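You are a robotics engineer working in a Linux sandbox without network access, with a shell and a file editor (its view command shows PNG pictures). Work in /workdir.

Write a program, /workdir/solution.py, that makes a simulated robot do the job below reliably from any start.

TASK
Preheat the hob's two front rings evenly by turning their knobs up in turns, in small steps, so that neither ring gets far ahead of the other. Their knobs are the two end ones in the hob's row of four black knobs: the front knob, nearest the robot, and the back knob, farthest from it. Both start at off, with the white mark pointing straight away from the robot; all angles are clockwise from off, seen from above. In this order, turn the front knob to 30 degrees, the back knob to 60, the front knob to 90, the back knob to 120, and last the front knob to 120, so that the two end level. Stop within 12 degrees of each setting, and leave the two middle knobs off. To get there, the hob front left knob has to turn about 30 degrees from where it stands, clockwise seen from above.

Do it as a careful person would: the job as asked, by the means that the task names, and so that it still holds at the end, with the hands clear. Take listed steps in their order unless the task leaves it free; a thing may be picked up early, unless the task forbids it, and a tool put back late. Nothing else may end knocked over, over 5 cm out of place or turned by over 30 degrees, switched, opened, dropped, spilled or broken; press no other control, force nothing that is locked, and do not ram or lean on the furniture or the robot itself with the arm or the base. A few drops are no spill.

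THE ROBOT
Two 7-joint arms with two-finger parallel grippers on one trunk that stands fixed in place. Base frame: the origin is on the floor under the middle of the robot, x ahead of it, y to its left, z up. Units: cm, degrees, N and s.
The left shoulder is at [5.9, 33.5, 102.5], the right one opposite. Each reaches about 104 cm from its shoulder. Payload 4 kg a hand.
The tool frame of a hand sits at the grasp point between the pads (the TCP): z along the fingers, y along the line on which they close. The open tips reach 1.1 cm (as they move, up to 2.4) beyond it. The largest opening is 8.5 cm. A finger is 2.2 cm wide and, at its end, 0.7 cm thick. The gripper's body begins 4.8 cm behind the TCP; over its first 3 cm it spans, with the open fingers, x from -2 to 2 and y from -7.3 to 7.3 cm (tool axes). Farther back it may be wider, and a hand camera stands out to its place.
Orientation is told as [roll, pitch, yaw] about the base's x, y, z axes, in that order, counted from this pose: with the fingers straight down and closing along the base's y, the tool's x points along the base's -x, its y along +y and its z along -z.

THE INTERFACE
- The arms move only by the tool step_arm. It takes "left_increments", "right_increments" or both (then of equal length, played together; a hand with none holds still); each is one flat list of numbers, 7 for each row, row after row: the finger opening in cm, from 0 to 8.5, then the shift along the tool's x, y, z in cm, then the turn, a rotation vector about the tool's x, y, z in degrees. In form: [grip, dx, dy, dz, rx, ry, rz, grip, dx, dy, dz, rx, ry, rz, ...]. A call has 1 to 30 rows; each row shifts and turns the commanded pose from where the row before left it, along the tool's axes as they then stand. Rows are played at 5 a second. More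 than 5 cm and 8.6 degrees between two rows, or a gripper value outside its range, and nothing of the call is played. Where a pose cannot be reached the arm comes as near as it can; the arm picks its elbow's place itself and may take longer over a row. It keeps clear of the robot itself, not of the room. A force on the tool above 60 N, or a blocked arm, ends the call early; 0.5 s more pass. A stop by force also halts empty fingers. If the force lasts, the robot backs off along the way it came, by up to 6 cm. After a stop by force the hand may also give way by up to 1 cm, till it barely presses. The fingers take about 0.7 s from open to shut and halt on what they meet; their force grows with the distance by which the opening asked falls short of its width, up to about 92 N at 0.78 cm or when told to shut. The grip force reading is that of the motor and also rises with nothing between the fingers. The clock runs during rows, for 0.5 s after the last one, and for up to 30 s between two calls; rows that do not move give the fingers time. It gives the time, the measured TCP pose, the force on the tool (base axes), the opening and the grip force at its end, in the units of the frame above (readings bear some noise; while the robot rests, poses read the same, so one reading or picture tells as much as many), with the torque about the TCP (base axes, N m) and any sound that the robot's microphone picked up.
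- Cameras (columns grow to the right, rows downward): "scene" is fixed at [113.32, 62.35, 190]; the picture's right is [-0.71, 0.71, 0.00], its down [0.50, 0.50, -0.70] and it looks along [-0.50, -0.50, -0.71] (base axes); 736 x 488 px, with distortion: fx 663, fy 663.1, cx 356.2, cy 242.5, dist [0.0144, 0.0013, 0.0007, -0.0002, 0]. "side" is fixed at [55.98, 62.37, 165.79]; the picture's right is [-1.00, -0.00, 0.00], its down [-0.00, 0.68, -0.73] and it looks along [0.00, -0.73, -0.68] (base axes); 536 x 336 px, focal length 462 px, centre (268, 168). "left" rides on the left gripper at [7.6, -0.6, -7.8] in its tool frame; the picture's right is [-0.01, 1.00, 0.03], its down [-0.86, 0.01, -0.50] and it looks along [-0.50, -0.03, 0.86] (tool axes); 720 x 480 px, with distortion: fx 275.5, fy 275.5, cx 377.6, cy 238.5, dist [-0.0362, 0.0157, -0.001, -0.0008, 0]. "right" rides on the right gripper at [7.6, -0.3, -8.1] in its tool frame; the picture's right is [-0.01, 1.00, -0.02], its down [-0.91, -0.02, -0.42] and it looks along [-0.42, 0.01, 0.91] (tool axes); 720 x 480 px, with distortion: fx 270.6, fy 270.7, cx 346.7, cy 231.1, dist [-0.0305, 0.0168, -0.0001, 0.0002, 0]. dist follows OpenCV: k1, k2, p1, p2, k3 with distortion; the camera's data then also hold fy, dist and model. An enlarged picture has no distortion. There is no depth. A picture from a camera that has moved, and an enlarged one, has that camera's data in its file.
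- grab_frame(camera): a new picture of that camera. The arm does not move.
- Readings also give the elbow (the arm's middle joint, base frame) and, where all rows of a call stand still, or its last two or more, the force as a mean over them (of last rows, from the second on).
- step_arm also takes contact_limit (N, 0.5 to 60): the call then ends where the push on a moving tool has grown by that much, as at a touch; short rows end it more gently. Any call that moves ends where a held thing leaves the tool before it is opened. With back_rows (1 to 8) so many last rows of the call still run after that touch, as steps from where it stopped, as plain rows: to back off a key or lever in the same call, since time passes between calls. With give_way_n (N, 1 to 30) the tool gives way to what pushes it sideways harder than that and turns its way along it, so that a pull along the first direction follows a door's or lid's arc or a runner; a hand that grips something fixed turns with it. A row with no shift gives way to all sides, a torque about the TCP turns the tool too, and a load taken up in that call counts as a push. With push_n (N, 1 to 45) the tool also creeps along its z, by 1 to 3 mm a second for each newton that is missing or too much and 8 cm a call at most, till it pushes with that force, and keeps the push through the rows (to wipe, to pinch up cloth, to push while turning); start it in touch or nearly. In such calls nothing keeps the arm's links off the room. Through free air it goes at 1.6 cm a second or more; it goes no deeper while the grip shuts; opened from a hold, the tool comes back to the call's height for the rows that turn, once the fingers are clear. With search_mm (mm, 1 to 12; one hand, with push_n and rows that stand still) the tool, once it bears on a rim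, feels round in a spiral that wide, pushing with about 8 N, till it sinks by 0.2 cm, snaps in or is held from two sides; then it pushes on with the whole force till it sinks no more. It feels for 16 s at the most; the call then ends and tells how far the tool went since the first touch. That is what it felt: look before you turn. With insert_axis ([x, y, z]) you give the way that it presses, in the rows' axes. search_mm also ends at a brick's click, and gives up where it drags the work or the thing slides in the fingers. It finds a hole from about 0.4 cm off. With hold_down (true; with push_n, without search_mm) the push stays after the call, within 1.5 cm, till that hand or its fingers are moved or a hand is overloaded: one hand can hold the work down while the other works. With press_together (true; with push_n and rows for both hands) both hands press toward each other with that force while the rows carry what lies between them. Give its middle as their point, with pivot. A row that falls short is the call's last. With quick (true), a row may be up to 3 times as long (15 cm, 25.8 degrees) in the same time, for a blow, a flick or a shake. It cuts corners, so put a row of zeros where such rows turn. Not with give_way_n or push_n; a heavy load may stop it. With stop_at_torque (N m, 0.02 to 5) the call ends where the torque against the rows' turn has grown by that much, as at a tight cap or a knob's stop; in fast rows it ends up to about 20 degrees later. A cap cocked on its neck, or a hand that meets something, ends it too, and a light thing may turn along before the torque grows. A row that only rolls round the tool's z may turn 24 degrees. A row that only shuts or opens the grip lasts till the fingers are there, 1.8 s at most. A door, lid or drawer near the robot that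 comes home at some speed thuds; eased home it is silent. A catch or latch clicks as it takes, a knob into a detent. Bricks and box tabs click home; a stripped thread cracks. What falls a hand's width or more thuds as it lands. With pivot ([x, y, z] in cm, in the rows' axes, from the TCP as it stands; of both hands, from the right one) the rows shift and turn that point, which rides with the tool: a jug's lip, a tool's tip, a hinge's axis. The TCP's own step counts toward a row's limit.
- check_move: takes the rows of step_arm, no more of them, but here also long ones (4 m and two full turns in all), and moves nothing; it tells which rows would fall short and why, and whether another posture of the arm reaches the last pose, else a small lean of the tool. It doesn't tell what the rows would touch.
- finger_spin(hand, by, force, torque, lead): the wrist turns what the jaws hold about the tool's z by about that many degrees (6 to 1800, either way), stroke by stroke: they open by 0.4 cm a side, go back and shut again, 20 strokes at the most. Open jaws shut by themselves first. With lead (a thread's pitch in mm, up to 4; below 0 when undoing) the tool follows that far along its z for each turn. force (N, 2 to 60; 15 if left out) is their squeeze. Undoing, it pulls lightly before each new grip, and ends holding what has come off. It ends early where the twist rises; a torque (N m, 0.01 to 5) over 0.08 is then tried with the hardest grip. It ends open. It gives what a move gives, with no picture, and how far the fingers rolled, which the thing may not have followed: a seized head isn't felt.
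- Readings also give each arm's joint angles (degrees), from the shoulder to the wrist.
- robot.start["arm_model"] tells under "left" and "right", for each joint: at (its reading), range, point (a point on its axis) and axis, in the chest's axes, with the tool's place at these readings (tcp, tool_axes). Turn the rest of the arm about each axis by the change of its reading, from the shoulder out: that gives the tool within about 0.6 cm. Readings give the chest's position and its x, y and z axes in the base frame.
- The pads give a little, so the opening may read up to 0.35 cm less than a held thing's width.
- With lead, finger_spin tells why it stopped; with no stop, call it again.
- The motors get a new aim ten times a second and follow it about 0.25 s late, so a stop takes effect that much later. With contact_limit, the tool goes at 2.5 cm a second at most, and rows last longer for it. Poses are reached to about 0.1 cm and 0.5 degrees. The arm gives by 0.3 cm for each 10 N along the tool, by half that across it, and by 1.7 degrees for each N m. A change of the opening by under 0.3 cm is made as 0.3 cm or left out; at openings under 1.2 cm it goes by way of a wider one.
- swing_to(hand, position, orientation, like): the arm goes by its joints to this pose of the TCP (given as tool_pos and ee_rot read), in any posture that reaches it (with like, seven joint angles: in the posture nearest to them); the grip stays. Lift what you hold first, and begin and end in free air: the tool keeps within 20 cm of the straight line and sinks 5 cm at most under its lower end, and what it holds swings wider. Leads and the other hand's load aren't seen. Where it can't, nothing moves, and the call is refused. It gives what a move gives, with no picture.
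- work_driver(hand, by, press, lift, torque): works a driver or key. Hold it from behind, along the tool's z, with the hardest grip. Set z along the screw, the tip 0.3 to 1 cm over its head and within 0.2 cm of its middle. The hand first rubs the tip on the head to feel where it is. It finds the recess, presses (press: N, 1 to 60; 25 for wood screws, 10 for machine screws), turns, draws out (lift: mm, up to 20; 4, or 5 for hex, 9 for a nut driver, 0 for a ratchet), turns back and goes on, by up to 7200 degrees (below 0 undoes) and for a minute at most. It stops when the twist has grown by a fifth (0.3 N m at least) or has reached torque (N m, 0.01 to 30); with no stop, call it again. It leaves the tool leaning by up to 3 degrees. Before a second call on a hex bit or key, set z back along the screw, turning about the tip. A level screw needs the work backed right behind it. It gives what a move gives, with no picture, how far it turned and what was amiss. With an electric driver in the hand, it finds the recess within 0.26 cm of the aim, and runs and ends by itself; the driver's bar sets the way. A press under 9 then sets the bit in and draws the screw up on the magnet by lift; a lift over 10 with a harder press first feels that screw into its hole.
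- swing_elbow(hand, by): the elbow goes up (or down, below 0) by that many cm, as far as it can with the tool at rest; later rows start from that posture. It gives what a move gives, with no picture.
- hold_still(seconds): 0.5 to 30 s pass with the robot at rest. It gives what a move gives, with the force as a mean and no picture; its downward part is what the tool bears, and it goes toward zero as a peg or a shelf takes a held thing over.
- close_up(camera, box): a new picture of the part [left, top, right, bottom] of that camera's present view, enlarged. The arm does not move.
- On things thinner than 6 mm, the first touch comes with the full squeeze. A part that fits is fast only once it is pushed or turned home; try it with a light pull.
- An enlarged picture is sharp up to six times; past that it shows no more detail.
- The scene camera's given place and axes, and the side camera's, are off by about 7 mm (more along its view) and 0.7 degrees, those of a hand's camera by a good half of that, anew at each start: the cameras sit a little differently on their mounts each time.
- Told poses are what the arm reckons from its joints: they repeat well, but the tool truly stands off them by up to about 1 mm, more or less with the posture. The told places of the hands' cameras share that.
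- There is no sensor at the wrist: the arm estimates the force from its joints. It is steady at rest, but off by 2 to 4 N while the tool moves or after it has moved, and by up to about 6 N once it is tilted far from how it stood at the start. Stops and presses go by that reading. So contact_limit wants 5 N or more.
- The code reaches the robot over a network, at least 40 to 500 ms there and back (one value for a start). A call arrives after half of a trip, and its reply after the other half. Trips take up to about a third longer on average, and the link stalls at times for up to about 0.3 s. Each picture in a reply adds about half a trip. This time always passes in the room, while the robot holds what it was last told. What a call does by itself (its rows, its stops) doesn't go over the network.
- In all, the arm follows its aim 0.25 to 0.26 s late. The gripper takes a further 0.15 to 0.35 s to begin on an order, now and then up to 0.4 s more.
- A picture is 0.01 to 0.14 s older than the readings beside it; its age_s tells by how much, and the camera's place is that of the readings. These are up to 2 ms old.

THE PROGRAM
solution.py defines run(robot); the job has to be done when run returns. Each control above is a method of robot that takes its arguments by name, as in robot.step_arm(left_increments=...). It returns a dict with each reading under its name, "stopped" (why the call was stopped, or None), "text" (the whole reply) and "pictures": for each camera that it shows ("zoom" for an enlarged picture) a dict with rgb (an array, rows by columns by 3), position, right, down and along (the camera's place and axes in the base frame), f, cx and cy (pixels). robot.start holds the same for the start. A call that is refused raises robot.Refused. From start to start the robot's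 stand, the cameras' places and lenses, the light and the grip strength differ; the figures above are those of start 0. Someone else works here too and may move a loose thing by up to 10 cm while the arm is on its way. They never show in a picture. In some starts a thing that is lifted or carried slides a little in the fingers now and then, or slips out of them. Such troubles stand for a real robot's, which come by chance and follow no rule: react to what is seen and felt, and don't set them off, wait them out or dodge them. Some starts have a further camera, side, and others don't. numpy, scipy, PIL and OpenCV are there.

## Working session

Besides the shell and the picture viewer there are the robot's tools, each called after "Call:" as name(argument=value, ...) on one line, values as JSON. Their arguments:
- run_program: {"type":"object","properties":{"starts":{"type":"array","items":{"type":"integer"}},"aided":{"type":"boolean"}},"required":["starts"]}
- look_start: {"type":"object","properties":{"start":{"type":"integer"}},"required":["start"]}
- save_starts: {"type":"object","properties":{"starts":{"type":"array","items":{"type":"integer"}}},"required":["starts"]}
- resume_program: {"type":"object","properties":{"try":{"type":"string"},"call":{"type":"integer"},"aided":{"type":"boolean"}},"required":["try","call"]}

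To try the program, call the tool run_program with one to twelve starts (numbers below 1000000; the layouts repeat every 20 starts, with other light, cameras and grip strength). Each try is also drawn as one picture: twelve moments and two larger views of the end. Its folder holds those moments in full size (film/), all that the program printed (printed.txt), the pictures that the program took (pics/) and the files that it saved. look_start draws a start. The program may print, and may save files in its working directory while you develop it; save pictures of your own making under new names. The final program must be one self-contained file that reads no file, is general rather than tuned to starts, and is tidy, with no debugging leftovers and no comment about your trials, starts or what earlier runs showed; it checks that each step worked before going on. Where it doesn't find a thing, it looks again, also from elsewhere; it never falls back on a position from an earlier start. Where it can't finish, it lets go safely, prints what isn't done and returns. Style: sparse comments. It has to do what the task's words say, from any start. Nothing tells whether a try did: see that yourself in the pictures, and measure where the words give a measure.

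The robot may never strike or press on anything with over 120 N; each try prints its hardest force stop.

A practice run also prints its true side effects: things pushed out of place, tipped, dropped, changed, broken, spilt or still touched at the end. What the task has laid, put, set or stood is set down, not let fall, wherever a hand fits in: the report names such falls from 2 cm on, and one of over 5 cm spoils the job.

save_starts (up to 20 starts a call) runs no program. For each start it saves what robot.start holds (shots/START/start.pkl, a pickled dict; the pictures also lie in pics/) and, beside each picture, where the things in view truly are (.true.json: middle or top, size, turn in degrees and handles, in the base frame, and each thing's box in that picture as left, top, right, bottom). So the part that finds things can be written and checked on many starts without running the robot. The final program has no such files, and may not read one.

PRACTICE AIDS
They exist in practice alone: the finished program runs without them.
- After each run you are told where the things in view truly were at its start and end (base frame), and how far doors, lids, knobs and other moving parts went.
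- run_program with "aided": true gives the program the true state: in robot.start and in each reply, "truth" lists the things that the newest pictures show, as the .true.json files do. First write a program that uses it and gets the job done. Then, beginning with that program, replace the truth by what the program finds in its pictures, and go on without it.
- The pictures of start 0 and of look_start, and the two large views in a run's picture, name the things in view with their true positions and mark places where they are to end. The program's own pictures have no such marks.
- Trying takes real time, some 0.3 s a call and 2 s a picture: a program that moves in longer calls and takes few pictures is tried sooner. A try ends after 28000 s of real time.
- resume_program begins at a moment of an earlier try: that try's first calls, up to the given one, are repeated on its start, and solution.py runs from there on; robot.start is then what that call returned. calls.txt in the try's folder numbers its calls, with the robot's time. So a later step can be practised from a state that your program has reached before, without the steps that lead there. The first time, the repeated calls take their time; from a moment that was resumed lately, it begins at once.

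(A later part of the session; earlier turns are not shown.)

```bash
cd /workdir && python3 mk.py final && wc -l solution.py && cat solution.py
```

```text
608 solution.py
"""Turn the hob's two end knobs up in turns, checking each setting by the knob's white mark."""
from collections import namedtuple
from itertools import combinations

import cv2
import numpy as np
from scipy.optimize import least_squares
from scipy.spatial.transform import Rotation

FRONT, BACK = 0, 3
NAMES = ("front", "second", "third", "back")
STEPS = ((FRONT, 30), (BACK, 60), (FRONT, 90), (BACK, 120), (FRONT, 120))
CLOSE_ENOUGH = 4.0
TOLERANCE = 12.0

UP = np.array([0.0, 0.0, 1.0])
FINGERS_DOWN = np.diag([-1.0, 1.0, -1.0])
OPEN = 8.5
HOVER = 7.0
RADIUS_PER_SPACING = 0.14


class Trouble(Exception):
    pass


def turn_about(axis, degrees):
    return Rotation.from_rotvec(np.asarray(axis, float) * degrees, degrees=True).as_matrix()


def bearing(vector):
    return float(np.degrees(np.arctan2(vector[1], vector[0])))


def toward(degrees):
    return np.array([np.cos(np.radians(degrees)), np.sin(np.radians(degrees)), 0.0])


def wrap(degrees):
    return (degrees + 180.0) % 360.0 - 180.0


# Cameras

def camera_axes(cam):
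    return np.column_stack([cam["right"], cam["down"], cam["along"]])


def lens(cam):
    matrix = np.array([[cam["f"], 0, cam["cx"]], [0, cam.get("fy", cam["f"]), cam["cy"]], [0, 0, 1]])
    return matrix, np.asarray(cam.get("dist", np.zeros(5)), float)


def project(cam, points):
    local = (np.reshape(points, (-1, 3)) - cam["position"]) @ camera_axes(cam)
    return cv2.projectPoints(local, np.zeros(3), np.zeros(3), *lens(cam))[0].reshape(-1, 2)


def ray(cam, pixel):
    x, y = cv2.undistortPoints(np.array([[pixel]], float), *lens(cam)).ravel()
    direction = camera_axes(cam) @ [x, y, 1.0]
    return direction / np.linalg.norm(direction)


def brightness(cam):
    return np.asarray(cam["rgb"], np.float32).mean(axis=2)


def disc(size):
    return cv2.getStructuringElement(cv2.MORPH_ELLIPSE, (size, size))


# Finding the row of knobs

class Blobs:
    """The dark, compact spots of a picture, as rays with angular radii."""

    def __init__(self, cam):
        grey = cv2.GaussianBlur(brightness(cam), (0, 0), 1.0)
        edges = np.hypot(*np.gradient(np.log(grey + 8.0)))
        found = []
        for level in np.geomspace(10, 170, 28):
            mask = cv2.morphologyEx((grey < level).astype(np.uint8), cv2.MORPH_OPEN, disc(3))
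            for outline in cv2.findContours(mask, cv2.RETR_LIST, cv2.CHAIN_APPROX_NONE)[0]:
                area = -cv2.contourArea(outline, oriented=True)
                if not 50 < area < 9000:
                    continue
                hull = cv2.moments(cv2.convexHull(outline))
                sides = cv2.minAreaRect(outline)[1]
                sharpness = np.percentile(edges[outline[:, 0, 1], outline[:, 0, 0]], 35)
                if area > 0.82 * hull["m00"] and max(sides) < 2.1 * min(sides) and sharpness > 0.035:
                    middle = np.array([hull["m10"], hull["m01"]]) / hull["m00"]
                    found.append((sharpness, middle, np.sqrt(hull["m00"] / np.pi)))
        kept = []
        for _, middle, radius in sorted(found, key=lambda spot: -spot[0]):
            if len(kept) < 30 and all(np.linalg.norm(middle - m) > min(radius, r) for m, r in kept):
                kept.append((middle, radius))
        self.origin = np.asarray(cam["position"], float)
        self.rays = np.reshape([ray(cam, middle) for middle, _ in kept], (-1, 3))
        self.radii = np.array([r for _, r in kept]) / cam["f"] * (self.rays @ cam["along"]) ** 1.5

    def match(self, row):
        """For each knob of a row: by how many cm the best ray misses it, and which ray that is."""
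        if not len(self.rays):
            return np.full(4, np.inf), np.zeros(4, int)
        offsets = row - self.origin
        depth = offsets @ self.rays.T
        miss = np.sqrt(np.maximum((offsets ** 2).sum(axis=1)[:, None] - depth ** 2, 0))
        size = depth * self.radii / (RADIUS_PER_SPACING * np.linalg.norm(row[1] - row[0]))
        miss[(size < 0.75) | (size > 1.7)] = np.inf
        return miss.min(axis=1), miss.argmin(axis=1)

    def rows(self):
        """Level, evenly spaced rows of four with three or more knobs in this picture."""
        level = [r / -r[2] for r in self.rays if r[2] < -0.15]
        for a, b in combinations(level, 2):
            for first, last in ((0, 3), (0, 2), (1, 3)):
                step = (b - a) / (last - first)
                shape = (a + np.outer(np.arange(4) - first, step)) / np.linalg.norm(step)
                if np.sum(self.match(self.origin + 12.0 * shape)[0] < 0.9) >= 3:
                    for spacing in np.geomspace(8.0, 17.0, 76):
                        yield self.origin + spacing * shape


def find_row(views):
    """The middles of the four knobs from front to back, or None unless the views agree on them."""
    def support(row):
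        return sum(np.exp(-0.5 * (view.match(row)[0] / 2.0) ** 2).sum() for view in views)

    def build(q):
        return q[:3] + np.outer(np.arange(4), [q[3], q[4], 0.0])

    def misses(q):
        offsets = build(q)[knobs] - origins
        doubt = 0.3 + 0.012 * np.linalg.norm(offsets, axis=1, keepdims=True)
        return (np.cross(offsets, rays) / doubt).ravel()

    rows = [row for view in views for row in view.rows()
            if 60 < row[0, 2] < 130 and row[:, 0].min() > 10 and np.hypot(*row.T[:2]).max() < 140]
    if not rows:
        return None
    row = max(rows, key=support)
    sightings = [(knob, view.origin, view.rays[index]) for view in views
                 for knob, (miss, index) in enumerate(zip(*view.match(row))) if miss < 3.8]
    knobs, origins, rays = map(np.array, zip(*sightings))
    seen = np.bincount(knobs, minlength=4)
    if seen.min() < 1 or seen.sum() < 6:
        return None
    row = build(least_squares(misses, np.r_[row[0], (row[1] - row[0])[:2]], loss="soft_l1").x)
    return row if np.hypot(*row[0, :2]) < np.hypot(*row[3, :2]) else row[::-1]


# Reading one knob

Reading = namedtuple("Reading", "middle radius mark_start mark_bearing")


def find_rim(image, radius, away):
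    """The circle that best fits the far half of a dark disc's edge: (quality, x, y, radius)."""
    slope_y, slope_x = np.gradient(cv2.GaussianBlur(np.log(image), (0, 0), 1.2))
    norm = np.hypot(slope_x, slope_y) + 0.05
    slope_x, slope_y = slope_x / norm, slope_y / norm
    arc = np.radians(away + np.linspace(-100, 100, 400))
    circles = []
    for r in range(int(0.75 * radius), int(1.3 * radius)):
        cells = tuple(np.round(r + r * f(arc)).astype(int) for f in (np.sin, np.cos))
        score = 0
        for slope, outward in ((slope_x, np.cos(arc)), (slope_y, np.sin(arc))):
            kernel = np.zeros((2 * r + 1, 2 * r + 1), np.float32)
            np.add.at(kernel, cells, outward / len(arc))
            score = score + cv2.filter2D(slope, -1, kernel, borderType=cv2.BORDER_CONSTANT)
        _, quality, _, (x, y) = cv2.minMaxLoc(score)
        circles.append((quality, x, y, r))
    return max(circles)


def find_mark(image, plain, middle, radius):
    """The inner end and the bearing of the one bright spoke in a circle, or None."""
    def sample(picture, points):
        return cv2.remap(picture, np.float32(middle + points), None, cv2.INTER_LINEAR)

    spoke = np.linspace(0.5, 0.8, 20) * radius
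    directions = np.array([toward(a)[:2] for a in range(360)])
    white = np.percentile(sample(np.log(image / plain), directions[:, None] * spoke[:, None]), 25, axis=1)
    peak = int(white.argmax())
    rival = white[np.abs(wrap(np.arange(360) - peak)) > 25].max()
    if white[peak] < 0.3 or rival > 0.6 * white[peak]:
        return None

    along, across = directions[peak], directions[(peak + 90) % 360]
    sideways = np.linspace(-0.25, 0.25, 41) * radius
    strip = sample(image - plain, spoke[:, None, None] * along + sideways[:, None] * across)
    weights = np.maximum(strip - 0.4 * strip.max(axis=1, keepdims=True), 1e-6)
    slope, shift = np.polyfit(spoke, weights @ sideways / weights.sum(axis=1), 1)
    inward = np.linspace(0.6, 0.0, 120)[:, None] * radius
    line = inward * along + (shift + slope * inward) * across
    dark = sample(image - plain, line[None])[0] < 0.5 * np.median(strip.max(axis=1))
    if abs(slope) > 0.45 or dark[0] or not dark.any():
        return None
    return middle + line[dark.argmax()], peak + np.degrees(np.arctan(slope))


def read_knob(cam, guess, radius):
    """What an enlarged picture shows of a knob's top, taken to lie at the height of guess, or None."""
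    scale, half = 40.0, 200
    corner = guess - np.array([half, half, 0]) / scale
    plane = np.column_stack([[1 / scale, 0, 0], [0, 1 / scale, 0], corner - cam["position"]])
    image = cv2.warpPerspective(cv2.GaussianBlur(brightness(cam), (0, 0), 1.0) + 8.0,
                                lens(cam)[0] @ camera_axes(cam).T @ plane, (2 * half + 1, 2 * half + 1),
                                flags=cv2.INTER_LINEAR | cv2.WARP_INVERSE_MAP, borderMode=cv2.BORDER_REPLICATE)
    plain = cv2.morphologyEx(image, cv2.MORPH_OPEN, disc(19))
    quality, x, y, r = find_rim(plain, radius * scale, bearing(guess - cam["position"]))
    mark = find_mark(image, plain, np.array([x, y]), r) if quality > 0.3 else None
    if mark is None:
        return None
    return Reading(corner + np.r_[x, y, 0] / scale, r / scale, corner + np.r_[mark[0], 0] / scale, mark[1])


class Hob:
    """The knobs' tops, fitted to the hand's close-ups together with the error of its camera's mount.

    Unknowns: front top (3), back top (3), radius, the mark's inner radius, mount shift (3), mount turn (3).
    """

    def __init__(self, row):
        self.radius = RADIUS_PER_SPACING * np.linalg.norm(row[1] - row[0])
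        self.tops = row + 0.9 * self.radius * UP
        self.prior = np.r_[self.tops[FRONT], self.tops[BACK], self.radius, self.radius / 3.0, np.zeros(6)]
        self.doubt = np.r_[[2.0] * 6, 0.5, 0.2, [0.35] * 3, [0.4] * 3]
        self.fitted = self.prior
        self.sightings = []

    def setting(self, reading):
        """Degrees clockwise from off, where the mark points along the row."""
        return wrap(bearing(self.tops[BACK] - self.tops[FRONT]) - reading.mark_bearing - 90.0) + 90.0

    @staticmethod
    def misfit(q, knob, origin, axes, reading):
        """Misses in cm; the rounded, shiny rim lies lower than the mark and counts for less."""
        def miss(point, seen):
            local = turn_about(q[11:], 1.0) @ ((point - origin) @ axes - q[8:11])
            stretch = np.linalg.norm(local) / np.linalg.norm(seen - origin)
            return local - stretch * (seen - origin) @ axes, stretch

        top = q[:3] if knob == FRONT else q[3:6]
        mark, _ = miss(top + q[7] * toward(reading.mark_bearing), reading.mark_start)
        rim, stretch = miss(top - 0.1 * q[6] * UP, reading.middle)
        return np.r_[mark, 0.25 * rim, 0.25 * (stretch * reading.radius - q[6])]

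    def add(self, knob, cam, reading):
        """Take a close-up into the fit; False if it disagrees with the others."""
        def residuals(q):
            return np.concatenate([(q - self.prior) / self.doubt, [(q[2] - q[5]) / 0.08]]
                                  + [self.misfit(q, *sighting) / 0.04 for sighting in sightings])

        sightings = self.sightings + [(knob, cam["position"], camera_axes(cam), reading)]
        q = least_squares(residuals, self.fitted, loss="soft_l1", f_scale=2.0).x
        if np.linalg.norm(self.misfit(q, *sightings[-1])) > 0.35:
            return False
        self.sightings, self.fitted = sightings, q
        self.tops, self.radius = np.linspace(q[:3], q[3:6], 4), q[6]
        return True


# Moving

class Arm:
    def __init__(self, robot, hand):
        self.robot, self.hand, self.reply = robot, hand, robot.start
        model = robot.start["arm_model"][hand]
        joints = np.array(model["point"])
        self.shoulder = np.array(robot.start["chest position"]) + [*joints[0, :2], joints[1, 2]]
        self.span = np.linalg.norm(joints[3] - joints[1]) + np.linalg.norm(joints[5] - joints[3])
        self.hand_length = np.linalg.norm(model["tcp"] - joints[5])
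        self.swing_sign, self.roll_sign = np.sign(np.array(model["axis"])[[0, 6], 2])
        self.side = 1.0 if hand == "left" else -1.0
        position, axes = self.pose()
        self.cam = robot.start["pictures"][hand]
        self.mount = (self.cam["position"] - position) @ axes, axes.T @ camera_axes(self.cam)

    def read(self, name):
        return np.asarray(self.reply[f"{self.hand}_{name}"], float)

    def pose(self):
        turn = Rotation.from_euler("xyz", self.read("ee_rot"), degrees=True)
        return self.read("tool_pos"), turn.as_matrix() @ FINGERS_DOWN

    def winding(self):
        """How far the wrist is rolled from the middle of its range, anticlockwise seen from above."""
        return self.roll_sign * self.read("joint angles")[6]

    def camera(self):
        position, axes = self.pose()
        right, down, along = (axes @ self.mount[1]).T
        return dict(self.cam, position=position + axes @ self.mount[0], right=right, down=down, along=along)

    def slack(self, position, axes):
        """By how many cm the arm is short of fully stretched at this pose."""
        return self.span - np.linalg.norm(position - self.hand_length * axes[:, 2] - self.shoulder)

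    def pointing_at(self, point, distance, axes):
        """A pose that far from the point, leant toward the shoulder as far as the reach demands."""
        hinge = toward(bearing(point - self.shoulder) - 90.0)
        for lean in range(0, 36, 3):
            leant = turn_about(hinge, lean) @ axes
            if self.slack(point - distance * leant[:, 2], leant) > 3.5:
                break
        return point - distance * leant[:, 2], leant

    def play(self, rows, **limits):
        for first in range(0, len(rows), 30):
            call = {f"{self.hand}_increments": np.ravel(rows[first:first + 30]).astype(float).tolist()}
            self.reply = self.robot.step_arm(**call, **limits)
            if self.reply["stopped"]:
                return False
        return True

    def grip(self, opening):
        return self.play([[opening, 0, 0, 0, 0, 0, 0]] * 3)

    def move(self, poses, opening=OPEN, step=3.0, turn=7.0, **limits):
        """Go through the poses in straight lines; False if something stops the arm."""
        position, axes = self.pose()
        rows = []
        for goal, goal_axes in poses:
            spin = Rotation.from_matrix(axes.T @ goal_axes).as_rotvec(degrees=True)
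            count = int(max(np.linalg.norm(goal - position) / step, np.linalg.norm(spin) / turn)) + 1
            for _ in range(count):
                rows.append([opening, *((goal - position) @ axes / count), *(spin / count)])
                axes = axes @ turn_about(spin, 1.0 / count)
            position = goal
        return self.play(rows, **limits)

    def is_at(self, pose, distance=0.8, angle=4.0):
        position, axes = self.pose()
        twist = np.degrees(Rotation.from_matrix(axes.T @ pose[1]).magnitude())
        return np.linalg.norm(position - pose[0]) < distance and twist < angle

    def travel(self, *poses):
        """Move through free air; if that fails, go back and try once more with the elbow up."""
        origin = self.pose()
        for _ in range(2):
            if self.move(poses) and self.is_at(poses[-1], 2.5, 15.0):
                return
            reason = self.reply["stopped"] or "out of reach"
            if not self.move([origin], step=1.5, turn=4.0) or not self.raise_elbow():
                break
        raise Trouble(f"the {self.hand} hand did not get there: {reason}")

    def raise_elbow(self):
        """Bring an elbow that sticks out sideways back over the arm; True if it was moved."""
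        position, axes = self.pose()
        across = toward(bearing(position - self.hand_length * axes[:, 2] - self.shoulder) + 90.0)
        if abs((self.read("elbow") - self.shoulder) @ across) < 4.0:
            return False
        try:
            self.reply = self.robot.swing_elbow(hand=self.hand, by=12)
        except self.robot.Refused:
            return False
        return True

    def straighten(self):
        """With the fingers about straight down: bring the arm upright and mid-range in its joints."""
        self.raise_elbow()
        joints = self.read("joint angles")
        if abs(joints[2]) < 45.0 and abs(joints[4]) < 45.0:
            return
        position, axes = self.pose()
        outward, winding = bearing(position - self.shoulder), np.clip(self.winding(), -150.0, 150.0)
        axes = turn_about(UP, outward + winding - bearing(axes[:, 0])) @ axes
        plain = [self.swing_sign * outward, 180.0 - joints[3] - abs(joints[5]), 0.0,
                 joints[3], 0.0, abs(joints[5]), self.roll_sign * winding]
        orientation = Rotation.from_matrix(axes @ FINGERS_DOWN).as_euler("xyz", degrees=True)
        try:
            self.reply = self.robot.swing_to(hand=self.hand, position=position.tolist(),
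                                             orientation=orientation.tolist(), like=list(map(float, plain)))
        except self.robot.Refused as refusal:
            print(f"the {self.hand} arm keeps its posture: {refusal}")


def attitude(heading, tilt):
    """Fingers tilted from straight down toward the heading, with the camera on the upper side."""
    return turn_about(UP, heading + 180.0) @ turn_about([0, 1, 0], tilt) @ FINGERS_DOWN


def grasp(hob, knob, heading, tilt):
    """The pads on the knob's axis, their lowest corner one radius under its top."""
    sin, cos = np.sin(np.radians(tilt)), np.cos(np.radians(tilt))
    offset = (2.3 * cos + 1.1 * sin - hob.radius) * UP - 1.2 * sin * toward(heading)
    return hob.tops[knob] + offset, attitude(heading, tilt)


def above(pose):
    position, axes = pose
    return position - 6.0 * axes[:, 2] * [1, 1, 0] + HOVER * UP, axes


def clearance(hob, pose):
    """The gap between the housing on the hand's lower side and the middle knobs or the rings."""
    position, axes = pose
    housing = position + np.array([[-5.8, y, z] for y in (-1.8, 0, 1.8) for z in (-8, -10, -12)]) @ axes.T
    offsets = housing[:, None] - hob.tops[1:3]
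    gaps = np.maximum(offsets[..., 2], np.hypot(offsets[..., 0], offsets[..., 1]) - 1.1 * hob.radius)
    return min(gaps.min(), offsets[..., 2].min() + 1.2 * hob.radius)


def plan_stroke(arm, hob, knob, angle, least_tilt=0):
    """Poses that turn the knob clockwise by the angle, or by the largest part of it that is in reach."""
    outward = bearing(hob.tops[knob] - arm.shoulder)
    for parts in (1, 2, 3, 4, 6):
        sweep = np.linspace(0.5, -0.5, int(abs(angle) / parts / 4.0) + 2) * angle / parts
        options = []
        for tilt in range(least_tilt, 66, 2):
            for aside in range(-30, 31, 6):
                ends = [grasp(hob, knob, outward + aside + a, tilt) for a in sweep[[0, -1]]]
                slack = min(arm.slack(*pose) for end in ends for pose in (end, above(end)))
                if slack > 1.5:
                    options.append((tilt + 0.3 * abs(aside) + 6.0 * max(0.0, 5.0 - slack), tilt, aside))
        for _, tilt, aside in sorted(options):
            poses = [grasp(hob, knob, outward + aside + a, tilt) for a in sweep]
            if all(clearance(hob, pose) > 1.0 for pose in poses):
                return poses
    raise Trouble(f"the {NAMES[knob]} knob is out of reach")


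# The job

class Job:
    def __init__(self, robot):
        self.robot = robot
        self.arms = [Arm(robot, "left"), Arm(robot, "right")]
        self.views = [Blobs(cam) for cam in robot.start["pictures"].values()]
        self.arm = self.hob = None

    def add_view(self, camera):
        view = Blobs(self.robot.grab_frame(camera=camera)["pictures"][camera])
        self.views = [v for v in self.views if np.linalg.norm(v.origin - view.origin) > 2.0] + [view]

    def search(self):
        for arm in self.arms:
            arm.raise_elbow()
        row = find_row(self.views)
        for ahead, apart, rise in ((0, 0, 6), (9, 0, 0), (-9, 5, 2)):
            if row is not None:
                break
            for arm in self.arms:
                position, axes = arm.pose()
                unwind = turn_about(UP, -35.0 * np.sign(arm.winding()))
                arm.travel((position + [ahead, apart * arm.side, rise], unwind @ axes))
            for camera in self.robot.start["pictures"]:
                self.add_view(camera)
            row = find_row(self.views)
        if row is None:
            raise Trouble("the row of knobs was not found")
        return row

    def choose_arm(self, row):
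        """Work with the arm nearer to the back knob; swing the other out to about its own shoulder."""
        self.arm, idle = sorted(self.arms, key=lambda arm: np.linalg.norm(row[BACK] - arm.shoulder))
        away = toward(bearing(row[BACK] - row[FRONT]) + 90.0 * idle.side)
        room = np.clip((idle.shoulder - row[FRONT]) @ away - 5.0, 26.0, 40.0)
        path = [idle.pose()]
        swing = turn_about(UP, 4.0 * idle.side)
        while (path[-1][0] - row[FRONT]) @ away < room and len(path) < 18:
            position, axes = path[-1]
            path.append((idle.shoulder + swing @ (position - idle.shoulder), swing @ axes))
        idle.travel(*path)
        self.arm.straighten()

    def close_up(self, name, cam, knob):
        """An enlarged picture of a knob and what it shows."""
        top = self.hob.tops[knob]
        pixels = project(cam, [top + 4.5 * toward(a) for a in range(0, 360, 45)])
        size = cam["rgb"].shape[1::-1]
        low, high = np.clip(pixels.min(axis=0), 0, size), np.clip(pixels.max(axis=0), 0, size)
        if min(high - low) < 16:
            return None, None
        try:
            zoom = self.robot.close_up(camera=name, box=[int(v) for v in (*low, *high)])["pictures"]["zoom"]
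        except self.robot.Refused:
            return None, None
        return zoom, read_knob(zoom, top, self.hob.radius)

    def glance(self, knob):
        """The knob's setting as the hand sees it from where it is, or None."""
        zoom, reading = self.close_up(self.arm.hand, self.arm.camera(), knob)
        if reading and self.hob.add(knob, zoom, reading):
            return self.hob.setting(reading)
        return None

    def look(self, knob):
        """The knob's setting, seen from other places if need be."""
        setting = self.glance(knob)
        for angle, back in ((1, 2.0), (40, 4.0), (-40, 4.0)):
            if setting is not None:
                break
            position, axes = above(plan_stroke(self.arm, self.hob, knob, angle)[0])
            self.arm.travel((position - back * toward(bearing(position - self.arm.shoulder)) + 2.0 * UP, axes))
            setting = self.glance(knob)
        if setting is None:
            raise Trouble(f"the {NAMES[knob]} knob's mark was not seen")
        return setting

    def survey(self, row):
        """Measure both end knobs from several sides, bringing the hand's camera round to the far side."""
        arm = self.arm
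        outward = bearing(row[FRONT] - arm.shoulder)
        wound = np.clip(arm.winding(), -150.0, 150.0)
        level = [attitude(outward + part * wound, 0) for part in (1.0, 0.5, 0.0)]

        arm.travel(arm.pointing_at(row[FRONT] - 4.0 * toward(outward), 15.0, level[0]))
        self.add_view(arm.hand)
        closer = find_row(self.views)
        self.hob = Hob(row if closer is None else closer)
        self.glance(FRONT)
        for axes in level:
            arm.travel(arm.pointing_at(self.hob.tops[FRONT], 8.0, axes))
            self.glance(FRONT)
        for aside in (40, -40, 20, -20):
            if len(self.hob.sightings) < 3:
                arm.travel(arm.pointing_at(self.hob.tops[FRONT], 10.0, attitude(outward + aside, 0)))
                self.glance(FRONT)
        if len(self.hob.sightings) < 3:
            raise Trouble("the front knob could not be measured")

        arm.straighten()
        for angle in (40, -40):
            arm.travel(above(plan_stroke(arm, self.hob, BACK, angle, least_tilt=30)[0]))
            self.look(BACK)

    def stroke(self, poses, squeeze):
        """Take the knob, carry it through the poses, let go and rise. False if anything was amiss."""
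        arm, width = self.arm, 2.0 * self.hob.radius
        loose, tight = min(width + 3.0, OPEN), width - squeeze
        worked = (arm.move(poses[:1], loose, step=1.0, contact_limit=15)
                  and arm.is_at(poses[0])
                  and arm.grip(tight)
                  and abs(arm.read("gripper_width") - width) < 0.7
                  and arm.move(poses[1:], tight, contact_limit=35, stop_at_torque=1.2))
        arm.grip(loose)
        if arm.read("gripper_width") < width + 1.0 and not arm.grip(OPEN):
            raise Trouble("the fingers did not open")
        arm.travel(above(arm.pose()))
        return worked

    def set_knob(self, knob, setting, target):
        squeeze, mishaps = 0.4, 0
        for _ in range(10):
            self.arm.travel(above(plan_stroke(self.arm, self.hob, knob, target - setting)[0]))
            before = self.look(knob)
            poses = plan_stroke(self.arm, self.hob, knob, target - before)
            self.arm.travel(above(poses[0]))
            worked = self.stroke(poses, squeeze)
            setting = self.look(knob)
            if abs(target - setting) <= CLOSE_ENOUGH:
                break
            planned = wrap(bearing(poses[0][1][:, 1]) - bearing(poses[-1][1][:, 1]))
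            if not worked or abs(setting - before - planned) > CLOSE_ENOUGH:
                squeeze, mishaps = 0.7, mishaps + 1
            if mishaps > 3:
                break
        if abs(target - setting) > TOLERANCE - 3.0:
            raise Trouble(f"the {NAMES[knob]} knob stays at {setting:.0f} degrees")
        if knob == FRONT:
            self.arm.straighten()
        return setting

    def withdraw(self):
        top = self.hob.tops[FRONT]
        outward = bearing(top - self.arm.shoulder)
        self.arm.travel(self.arm.pointing_at(top - 6.0 * toward(outward), 17.0, attitude(outward, 0)))

    def let_go(self):
        if self.hob and self.arm.pose()[0][2] < self.hob.tops[FRONT, 2] + HOVER - 2.0:
            self.arm.grip(OPEN)
            self.arm.move([above(self.arm.pose())], contact_limit=20)

    def check_middle_knobs(self):
        for knob in (1, 2):
            _, reading = self.close_up("scene", self.robot.start["pictures"]["scene"], knob)
            if reading is None:
                print(f"the {NAMES[knob]} knob could not be checked")
            elif abs(self.hob.setting(reading)) > TOLERANCE:
                print(f"the {NAMES[knob]} knob is not at off")


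def run(robot):
    job = Job(robot)
    remaining = list(STEPS)
    settings = {FRONT: 0.0, BACK: 0.0}
    try:
        row = job.search()
        job.choose_arm(row)
        job.survey(row)
        for knob, target in STEPS:
            settings[knob] = job.set_knob(knob, settings[knob], target)
            print(f"{NAMES[knob]} knob set to {target}: its mark reads {settings[knob]:.1f} degrees")
            remaining.pop(0)
        job.withdraw()
        job.check_middle_knobs()
    except (Trouble, robot.Refused) as trouble:
        print(f"stopped: {trouble}")
        for knob, target in remaining:
            print(f"not done: {NAMES[knob]} knob to {target} degrees")
        try:
            job.let_go()
        except robot.Refused as refusal:
            print(f"the hand could not be withdrawn: {refusal}")
```

Call:
run_program(starts=[1002,1008,1010,1011,1013,1015,1016,1018,1005,1012])

```text
start 1002: the program ran to its end; ended at 134 s after 64 calls; force stops 0; side effects: none; picture: runs/011_start1002/film.png
truly, at the start (base frame, cm): hob front left knob middle [42.5, -15.4, 92.8], turned to 180.0 degrees (shut 180.0, open 0.0); hob front right knob middle [77.1, -19.3, 92.8], turned to 180.0 degrees (shut 180.0, open 0.0); hob back left knob middle [54.1, -16.7, 92.8], turned to 180.0 degrees (shut 180.0, open 0.0); hob back right knob middle [65.6, -18.0, 92.8], turned to 180.0 degrees (shut 180.0, open 0.0)
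truly, at the end (base frame, cm): hob front left knob middle [42.5, -15.4, 92.8], turned to 60.2 degrees (shut 180.0, open 0.0); hob front right knob middle [77.1, -19.3, 92.8], turned to 59.4 degrees (shut 180.0, open 0.0); hob back left knob middle [54.1, -16.7, 92.8], turned to 180.0 degrees (shut 180.0, open 0.0); hob back right knob middle [65.6, -18.0, 92.8], turned to 180.0 degrees (shut 180.0, open 0.0); ramekin middle [79.2, 53.9, 93.9], turned -141.0 degrees; saucer middle [79.2, 53.9, 91.7], turned -141.0 degrees
truly, parts that move: hob front left knob turns from 180 (shut) to 0 (open) degrees: 180 at the start, 60.2 to 180 on the way, 60.2 at the end; hob front right knob turns from 180 (shut) to 0 (open) degrees: 180 at the start, 59.4 to 180 on the way, 59.4 at the end; hob back left knob turns from 180 (shut) to 0 (open) degrees: 180 at the start, 180 to 180 on the way, 180 at the end; hob back right knob turns from 180 (shut) to 0 (open) degrees: 180 at the start, 180 to 180 on the way, 180 at the end
front knob set to 30: its mark reads 31.1 degrees
back knob set to 60: its mark reads 60.5 degrees
front knob set to 90: its mark reads 90.1 degrees
back knob set to 120: its mark reads 120.3 degrees
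front knob set to 120: its mark reads 119.8 degrees
the second knob could not be checked

start 1008: the program ran to its end; ended at 117 s after 69 calls; force stops 0; side effects: none; picture: runs/011_start1008/film.png
truly, at the start (base frame, cm): hob front left knob middle [50.1, -11.1, 94.3], turned to 180.0 degrees (shut 180.0, open 0.0); hob front right knob middle [85.0, -14.9, 94.3], turned to 180.0 degrees (shut 180.0, open 0.0); hob back left knob middle [61.7, -12.4, 94.3], turned to 180.0 degrees (shut 180.0, open 0.0); spice drawer middle [49.5, 18.6, 78.1], slid to 4.2 (shut 0.0, open 35.1)
truly, at the end (base frame, cm): hob front left knob middle [50.1, -11.1, 94.3], turned to 60.1 degrees (shut 180.0, open 0.0); hob front right knob middle [85.0, -14.9, 94.3], turned to 60.7 degrees (shut 180.0, open 0.0); hob back left knob middle [61.7, -12.4, 94.3], turned to 180.0 degrees (shut 180.0, open 0.0); hob back right knob middle [73.4, -13.6, 94.3], turned to 180.0 degrees (shut 180.0, open 0.0); spice drawer middle [49.5, 18.6, 78.1], slid to 4.2 (shut 0.0, open 35.1)
truly, parts that move: hob front left knob turns from 180 (shut) to 0 (open) degrees: 180 at the start, 60.1 to 180 on the way, 60.1 at the end; hob front right knob turns from 180 (shut) to 0 (open) degrees: 180 at the start, 60.7 to 180 on the way, 60.7 at the end; hob back left knob turns from 180 (shut) to 0 (open) degrees: 180 at the start, 180 to 180 on the way, 180 at the end; spice drawer slides from 0 (shut) to 351 (open) mm: 42 at the start, 42 to 42 on the way, 42 at the end; hob back right knob turns from 180 (shut) to 0 (open) degrees: 180 at the start, 180 to 180 on the way, 180 at the end
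front knob set to 30: its mark reads 30.2 degrees
back knob set to 60: its mark reads 60.0 degrees
front knob set to 90: its mark reads 90.1 degrees
back knob set to 120: its mark reads 119.6 degrees
front knob set to 120: its mark reads 120.3 degrees

start 1010: the program ran to its end; ended at 107 s after 65 calls; force stops 0; side effects: none; picture: runs/011_start1010/film.png
truly, at the start (base frame, cm): hob front left knob middle [52.0, 2.9, 91.2], turned to 180.0 degrees (shut 180.0, open 0.0); hob front right knob middle [83.3, 5.6, 91.2], turned to 180.0 degrees (shut 180.0, open 0.0); hob back left knob middle [62.4, 3.8, 91.2], turned to 180.0 degrees (shut 180.0, open 0.0)
truly, at the end (base frame, cm): hob front left knob middle [52.0, 2.9, 91.2], turned to 59.8 degrees (shut 180.0, open 0.0); hob front right knob middle [83.3, 5.6, 91.2], turned to 60.6 degrees (shut 180.0, open 0.0); hob back left knob middle [62.4, 3.8, 91.2], turned to 180.0 degrees (shut 180.0, open 0.0); hob back right knob middle [72.9, 4.7, 91.2], turned to 180.0 degrees (shut 180.0, open 0.0)
truly, parts that move: hob front left knob turns from 180 (shut) to 0 (open) degrees: 180 at the start, 59.8 to 180 on the way, 59.8 at the end; hob front right knob turns from 180 (shut) to 0 (open) degrees: 180 at the start, 60.6 to 180 on the way, 60.6 at the end; hob back left knob turns from 180 (shut) to 0 (open) degrees: 180 at the start, 180 to 180 on the way, 180 at the end; hob back right knob turns from 180 (shut) to 0 (open) degrees: 180 at the start, 180 to 180 on the way, 180 at the end
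front knob set to 30: its mark reads 30.2 degrees
back knob set to 60: its mark reads 60.4 degrees
front knob set to 90: its mark reads 90.5 degrees
back knob set to 120: its mark reads 119.7 degrees
front knob set to 120: its mark reads 119.8 degrees

start 1011: the program ran to its end; ended at 112 s after 66 calls; force stops 0; side effects: none; picture: runs/011_start1011/film.png
truly, at the start (base frame, cm): hob front left knob middle [47.0, -1.9, 90.0], turned to 180.0 degrees (shut 180.0, open 0.0); hob front right knob middle [79.3, -2.5, 90.0], turned to 180.0 degrees (shut 180.0, open 0.0); hob back left knob middle [57.7, -2.1, 90.0], turned to 180.0 degrees (shut 180.0, open 0.0); hob back right knob middle [68.5, -2.3, 90.0], turned to 180.0 degrees (shut 180.0, open 0.0)
truly, at the end (base frame, cm): hob front left knob middle [47.0, -1.9, 90.0], turned to 59.5 degrees (shut 180.0, open 0.0); hob front right knob middle [79.3, -2.5, 90.0], turned to 59.4 degrees (shut 180.0, open 0.0); hob back left knob middle [57.7, -2.1, 90.0], turned to 180.0 degrees (shut 180.0, open 0.0); hob back right knob middle [68.5, -2.3, 90.0], turned to 180.0 degrees (shut 180.0, open 0.0)
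truly, parts that move: hob front left knob turns from 180 (shut) to 0 (open) degrees: 180 at the start, 59.5 to 180 on the way, 59.5 at the end; hob front right knob turns from 180 (shut) to 0 (open) degrees: 180 at the start, 59.3 to 180 on the way, 59.4 at the end; hob back left knob turns from 180 (shut) to 0 (open) degrees: 180 at the start, 180 to 180 on the way, 180 at the end; hob back right knob turns from 180 (shut) to 0 (open) degrees: 180 at the start, 180 to 180 on the way, 180 at the end
front knob set to 30: its mark reads 30.3 degrees
back knob set to 60: its mark reads 60.4 degrees
front knob set to 90: its mark reads 91.4 degrees
back knob set to 120: its mark reads 120.7 degrees
front knob set to 120: its mark reads 120.1 degrees

start 1013: the program ran to its end; ended at 112 s after 67 calls; force stops 0; side effects: none; picture: runs/011_start1013/film.png
truly, at the start (base frame, cm): hob front left knob middle [51.2, -5.1, 98.7], turned to 180.0 degrees (shut 180.0, open 0.0); hob front right knob middle [86.5, -7.2, 98.7], turned to 180.0 degrees (shut 180.0, open 0.0); hob back left knob middle [62.9, -5.8, 98.7], turned to 180.0 degrees (shut 180.0, open 0.0); hob back right knob middle [74.7, -6.5, 98.7], turned to 180.0 degrees (shut 180.0, open 0.0)
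truly, at the end (base frame, cm): hob front left knob middle [51.2, -5.1, 98.7], turned to 60.0 degrees (shut 180.0, open 0.0); hob front right knob middle [86.5, -7.2, 98.7], turned to 59.3 degrees (shut 180.0, open 0.0); hob back left knob middle [62.9, -5.8, 98.7], turned to 180.0 degrees (shut 180.0, open 0.0); hob back right knob middle [74.7, -6.5, 98.7], turned to 180.0 degrees (shut 180.0, open 0.0)
truly, parts that move: hob front left knob turns from 180 (shut) to 0 (open) degrees: 180 at the start, 60 to 180 on the way, 60 at the end; hob front right knob turns from 180 (shut) to 0 (open) degrees: 180 at the start, 59.3 to 180 on the way, 59.3 at the end; hob back left knob turns from 180 (shut) to 0 (open) degrees: 180 at the start, 180 to 180 on the way, 180 at the end; hob back right knob turns from 180 (shut) to 0 (open) degrees: 180 at the start, 180 to 180 on the way, 180 at the end
front knob set to 30: its mark reads 29.6 degrees
back knob set to 60: its mark reads 60.3 degrees
front knob set to 90: its mark reads 90.7 degrees
back knob set to 120: its mark reads 119.9 degrees
front knob set to 120: its mark reads 119.5 degrees

start 1015: the program ran to its end; ended at 138 s after 69 calls; force stops 0; side effects: none; picture: runs/011_start1015/film.png
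truly, at the start (base frame, cm): hob front left knob middle [54.2, -8.8, 90.5], turned to 180.0 degrees (shut 180.0, open 0.0); hob front right knob middle [87.0, -11.6, 90.5], turned to 180.0 degrees (shut 180.0, open 0.0); hob back left knob middle [65.2, -9.8, 90.5], turned to 180.0 degrees (shut 180.0, open 0.0)
truly, at the end (base frame, cm): hob front left knob middle [54.2, -8.8, 90.5], turned to 60.0 degrees (shut 180.0, open 0.0); hob front right knob middle [87.0, -11.6, 90.5], turned to 60.4 degrees (shut 180.0, open 0.0); hob back left knob middle [65.2, -9.8, 90.5], turned to 180.0 degrees (shut 180.0, open 0.0); hob back right knob middle [76.1, -10.7, 90.5], turned to 180.0 degrees (shut 180.0, open 0.0)
truly, parts that move: hob front left knob turns from 180 (shut) to 0 (open) degrees: 180 at the start, 60 to 180 on the way, 60 at the end; hob front right knob turns from 180 (shut) to 0 (open) degrees: 180 at the start, 60.4 to 180 on the way, 60.4 at the end; hob back left knob turns from 180 (shut) to 0 (open) degrees: 180 at the start, 180 to 180 on the way, 180 at the end; hob back right knob turns from 180 (shut) to 0 (open) degrees: 180 at the start, 180 to 180 on the way, 180 at the end
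front knob set to 30: its mark reads 31.1 degrees
back knob set to 60: its mark reads 60.5 degrees
front knob set to 90: its mark reads 90.9 degrees
back knob set to 120: its mark reads 119.5 degrees
front knob set to 120: its mark reads 120.4 degrees

start 1016: the program ran to its end; ended at 111 s after 65 calls; force stops 0; side effects: none; picture: runs/011_start1016/film.png
truly, at the start (base frame, cm): hob front left knob middle [51.6, -1.2, 97.9], turned to 180.0 degrees (shut 180.0, open 0.0); hob front right knob middle [86.3, 0.5, 97.9], turned to 180.0 degrees (shut 180.0, open 0.0); hob back left knob middle [63.2, -0.7, 97.9], turned to 180.0 degrees (shut 180.0, open 0.0); spice drawer middle [43.9, 28.0, 80.9], slid to 3.9 (shut 0.0, open 37.0); hob back right knob middle [74.8, -0.1, 97.9], turned to 180.0 degrees (shut 180.0, open 0.0)
truly, at the end (base frame, cm): hob front left knob middle [51.6, -1.2, 97.9], turned to 60.6 degrees (shut 180.0, open 0.0); hob front right knob middle [86.3, 0.5, 97.9], turned to 60.1 degrees (shut 180.0, open 0.0); hob back left knob middle [63.2, -0.7, 97.9], turned to 180.0 degrees (shut 180.0, open 0.0); hob back right knob middle [74.8, -0.1, 97.9], turned to 180.0 degrees (shut 180.0, open 0.0); spice drawer middle [43.9, 28.0, 80.9], slid to 3.9 (shut 0.0, open 37.0)
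truly, parts that move: hob front left knob turns from 180 (shut) to 0 (open) degrees: 180 at the start, 60.6 to 180 on the way, 60.6 at the end; hob front right knob turns from 180 (shut) to 0 (open) degrees: 180 at the start, 60.1 to 180 on the way, 60.1 at the end; hob back left knob turns from 180 (shut) to 0 (open) degrees: 180 at the start, 180 to 180 on the way, 180 at the end; spice drawer slides from 0 (shut) to 370 (open) mm: 39 at the start, 39 to 39 on the way, 39 at the end; hob back right knob turns from 180 (shut) to 0 (open) degrees: 180 at the start, 180 to 180 on the way, 180 at the end
front knob set to 30: its mark reads 30.3 degrees
back knob set to 60: its mark reads 60.8 degrees
front knob set to 90: its mark reads 90.6 degrees
back knob set to 120: its mark reads 120.2 degrees
front knob set to 120: its mark reads 119.6 degrees

start 1018: the program ran to its end; ended at 117 s after 66 calls; force stops 0; side effects: none; picture: runs/011_start1018/film.png
truly, at the start (base frame, cm): hob front left knob middle [51.6, -9.0, 98.9], turned to 180.0 degrees (shut 180.0, open 0.0); hob front right knob middle [88.2, -11.4, 98.9], turned to 180.0 degrees (shut 180.0, open 0.0); hob back left knob middle [63.8, -9.8, 98.9], turned to 180.0 degrees (shut 180.0, open 0.0); hob back right knob middle [76.0, -10.6, 98.9], turned to 180.0 degrees (shut 180.0, open 0.0)
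truly, at the end (base frame, cm): hob front left knob middle [51.6, -9.0, 98.9], turned to 59.8 degrees (shut 180.0, open 0.0); hob front right knob middle [88.2, -11.4, 98.9], turned to 60.4 degrees (shut 180.0, open 0.0); hob back left knob middle [63.8, -9.8, 98.9], turned to 180.0 degrees (shut 180.0, open 0.0); hob back right knob middle [76.0, -10.6, 98.9], turned to 180.0 degrees (shut 180.0, open 0.0)
truly, parts that move: hob front left knob turns from 180 (shut) to 0 (open) degrees: 180 at the start, 59.7 to 180 on the way, 59.8 at the end; hob front right knob turns from 180 (shut) to 0 (open) degrees: 180 at the start, 60.4 to 180 on the way, 60.4 at the end; hob back left knob turns from 180 (shut) to 0 (open) degrees: 180 at the start, 180 to 180 on the way, 180 at the end; hob back right knob turns from 180 (shut) to 0 (open) degrees: 180 at the start, 180 to 180 on the way, 180 at the end
front knob set to 30: its mark reads 30.0 degrees
back knob set to 60: its mark reads 59.6 degrees
front knob set to 90: its mark reads 90.0 degrees
back knob set to 120: its mark reads 119.3 degrees
front knob set to 120: its mark reads 120.1 degrees

start 1005: the program ran to its end; ended at 106 s after 64 calls; force stops 0; side effects: none; picture: runs/011_start1005/film.png
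truly, at the start (base frame, cm): hob front left knob middle [42.2, -8.9, 90.4], turned to 180.0 degrees (shut 180.0, open 0.0); hob front right knob middle [77.4, -10.0, 90.4], turned to 180.0 degrees (shut 180.0, open 0.0); hob back left knob middle [53.9, -9.2, 90.4], turned to 180.0 degrees (shut 180.0, open 0.0); hob back right knob middle [65.7, -9.6, 90.4], turned to 180.0 degrees (shut 180.0, open 0.0)
truly, at the end (base frame, cm): hob front left knob middle [42.2, -8.9, 90.4], turned to 59.6 degrees (shut 180.0, open 0.0); hob front right knob middle [77.4, -10.0, 90.4], turned to 60.1 degrees (shut 180.0, open 0.0); hob back left knob middle [53.9, -9.2, 90.4], turned to 180.0 degrees (shut 180.0, open 0.0); hob back right knob middle [65.7, -9.6, 90.4], turned to 180.0 degrees (shut 180.0, open 0.0)
truly, parts that move: hob front left knob turns from 180 (shut) to 0 (open) degrees: 180 at the start, 59.6 to 180 on the way, 59.6 at the end; hob front right knob turns from 180 (shut) to 0 (open) degrees: 180 at the start, 60.1 to 180 on the way, 60.1 at the end; hob back left knob turns from 180 (shut) to 0 (open) degrees: 180 at the start, 180 to 180 on the way, 180 at the end; hob back right knob turns from 180 (shut) to 0 (open) degrees: 180 at the start, 180 to 180 on the way, 180 at the end
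front knob set to 30: its mark reads 29.3 degrees
back knob set to 60: its mark reads 60.3 degrees
front knob set to 90: its mark reads 90.7 degrees
back knob set to 120: its mark reads 119.9 degrees
front knob set to 120: its mark reads 120.3 degrees

start 1012: the program ran to its end; ended at 126 s after 65 calls; force stops 0; side effects: none; picture: runs/011_start1012/film.png
truly, at the start (base frame, cm): hob front left knob middle [45.9, -10.5, 99.9], turned to 180.0 degrees (shut 180.0, open 0.0); hob front right knob middle [84.3, -14.7, 99.9], turned to 180.0 degrees (shut 180.0, open 0.0); hob back left knob middle [58.7, -11.9, 99.9], turned to 180.0 degrees (shut 180.0, open 0.0); hob back right knob middle [71.5, -13.3, 99.9], turned to 180.0 degrees (shut 180.0, open 0.0)
truly, at the end (base frame, cm): hob front left knob middle [45.9, -10.5, 99.9], turned to 59.7 degrees (shut 180.0, open 0.0); hob front right knob middle [84.3, -14.7, 99.9], turned to 60.5 degrees (shut 180.0, open 0.0); hob back left knob middle [58.7, -11.9, 99.9], turned to 180.0 degrees (shut 180.0, open 0.0); hob back right knob middle [71.5, -13.3, 99.9], turned to 180.0 degrees (shut 180.0, open 0.0)
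truly, parts that move: hob front left knob turns from 180 (shut) to 0 (open) degrees: 180 at the start, 59.7 to 180 on the way, 59.7 at the end; hob front right knob turns from 180 (shut) to 0 (open) degrees: 180 at the start, 60.5 to 180 on the way, 60.5 at the end; hob back left knob turns from 180 (shut) to 0 (open) degrees: 180 at the start, 180 to 180 on the way, 180 at the end; hob back right knob turns from 180 (shut) to 0 (open) degrees: 180 at the start, 180 to 180 on the way, 180 at the end
front knob set to 30: its mark reads 29.9 degrees
back knob set to 60: its mark reads 60.5 degrees
front knob set to 90: its mark reads 89.6 degrees
back knob set to 120: its mark reads 119.6 degrees
front knob set to 120: its mark reads 119.9 degrees
```

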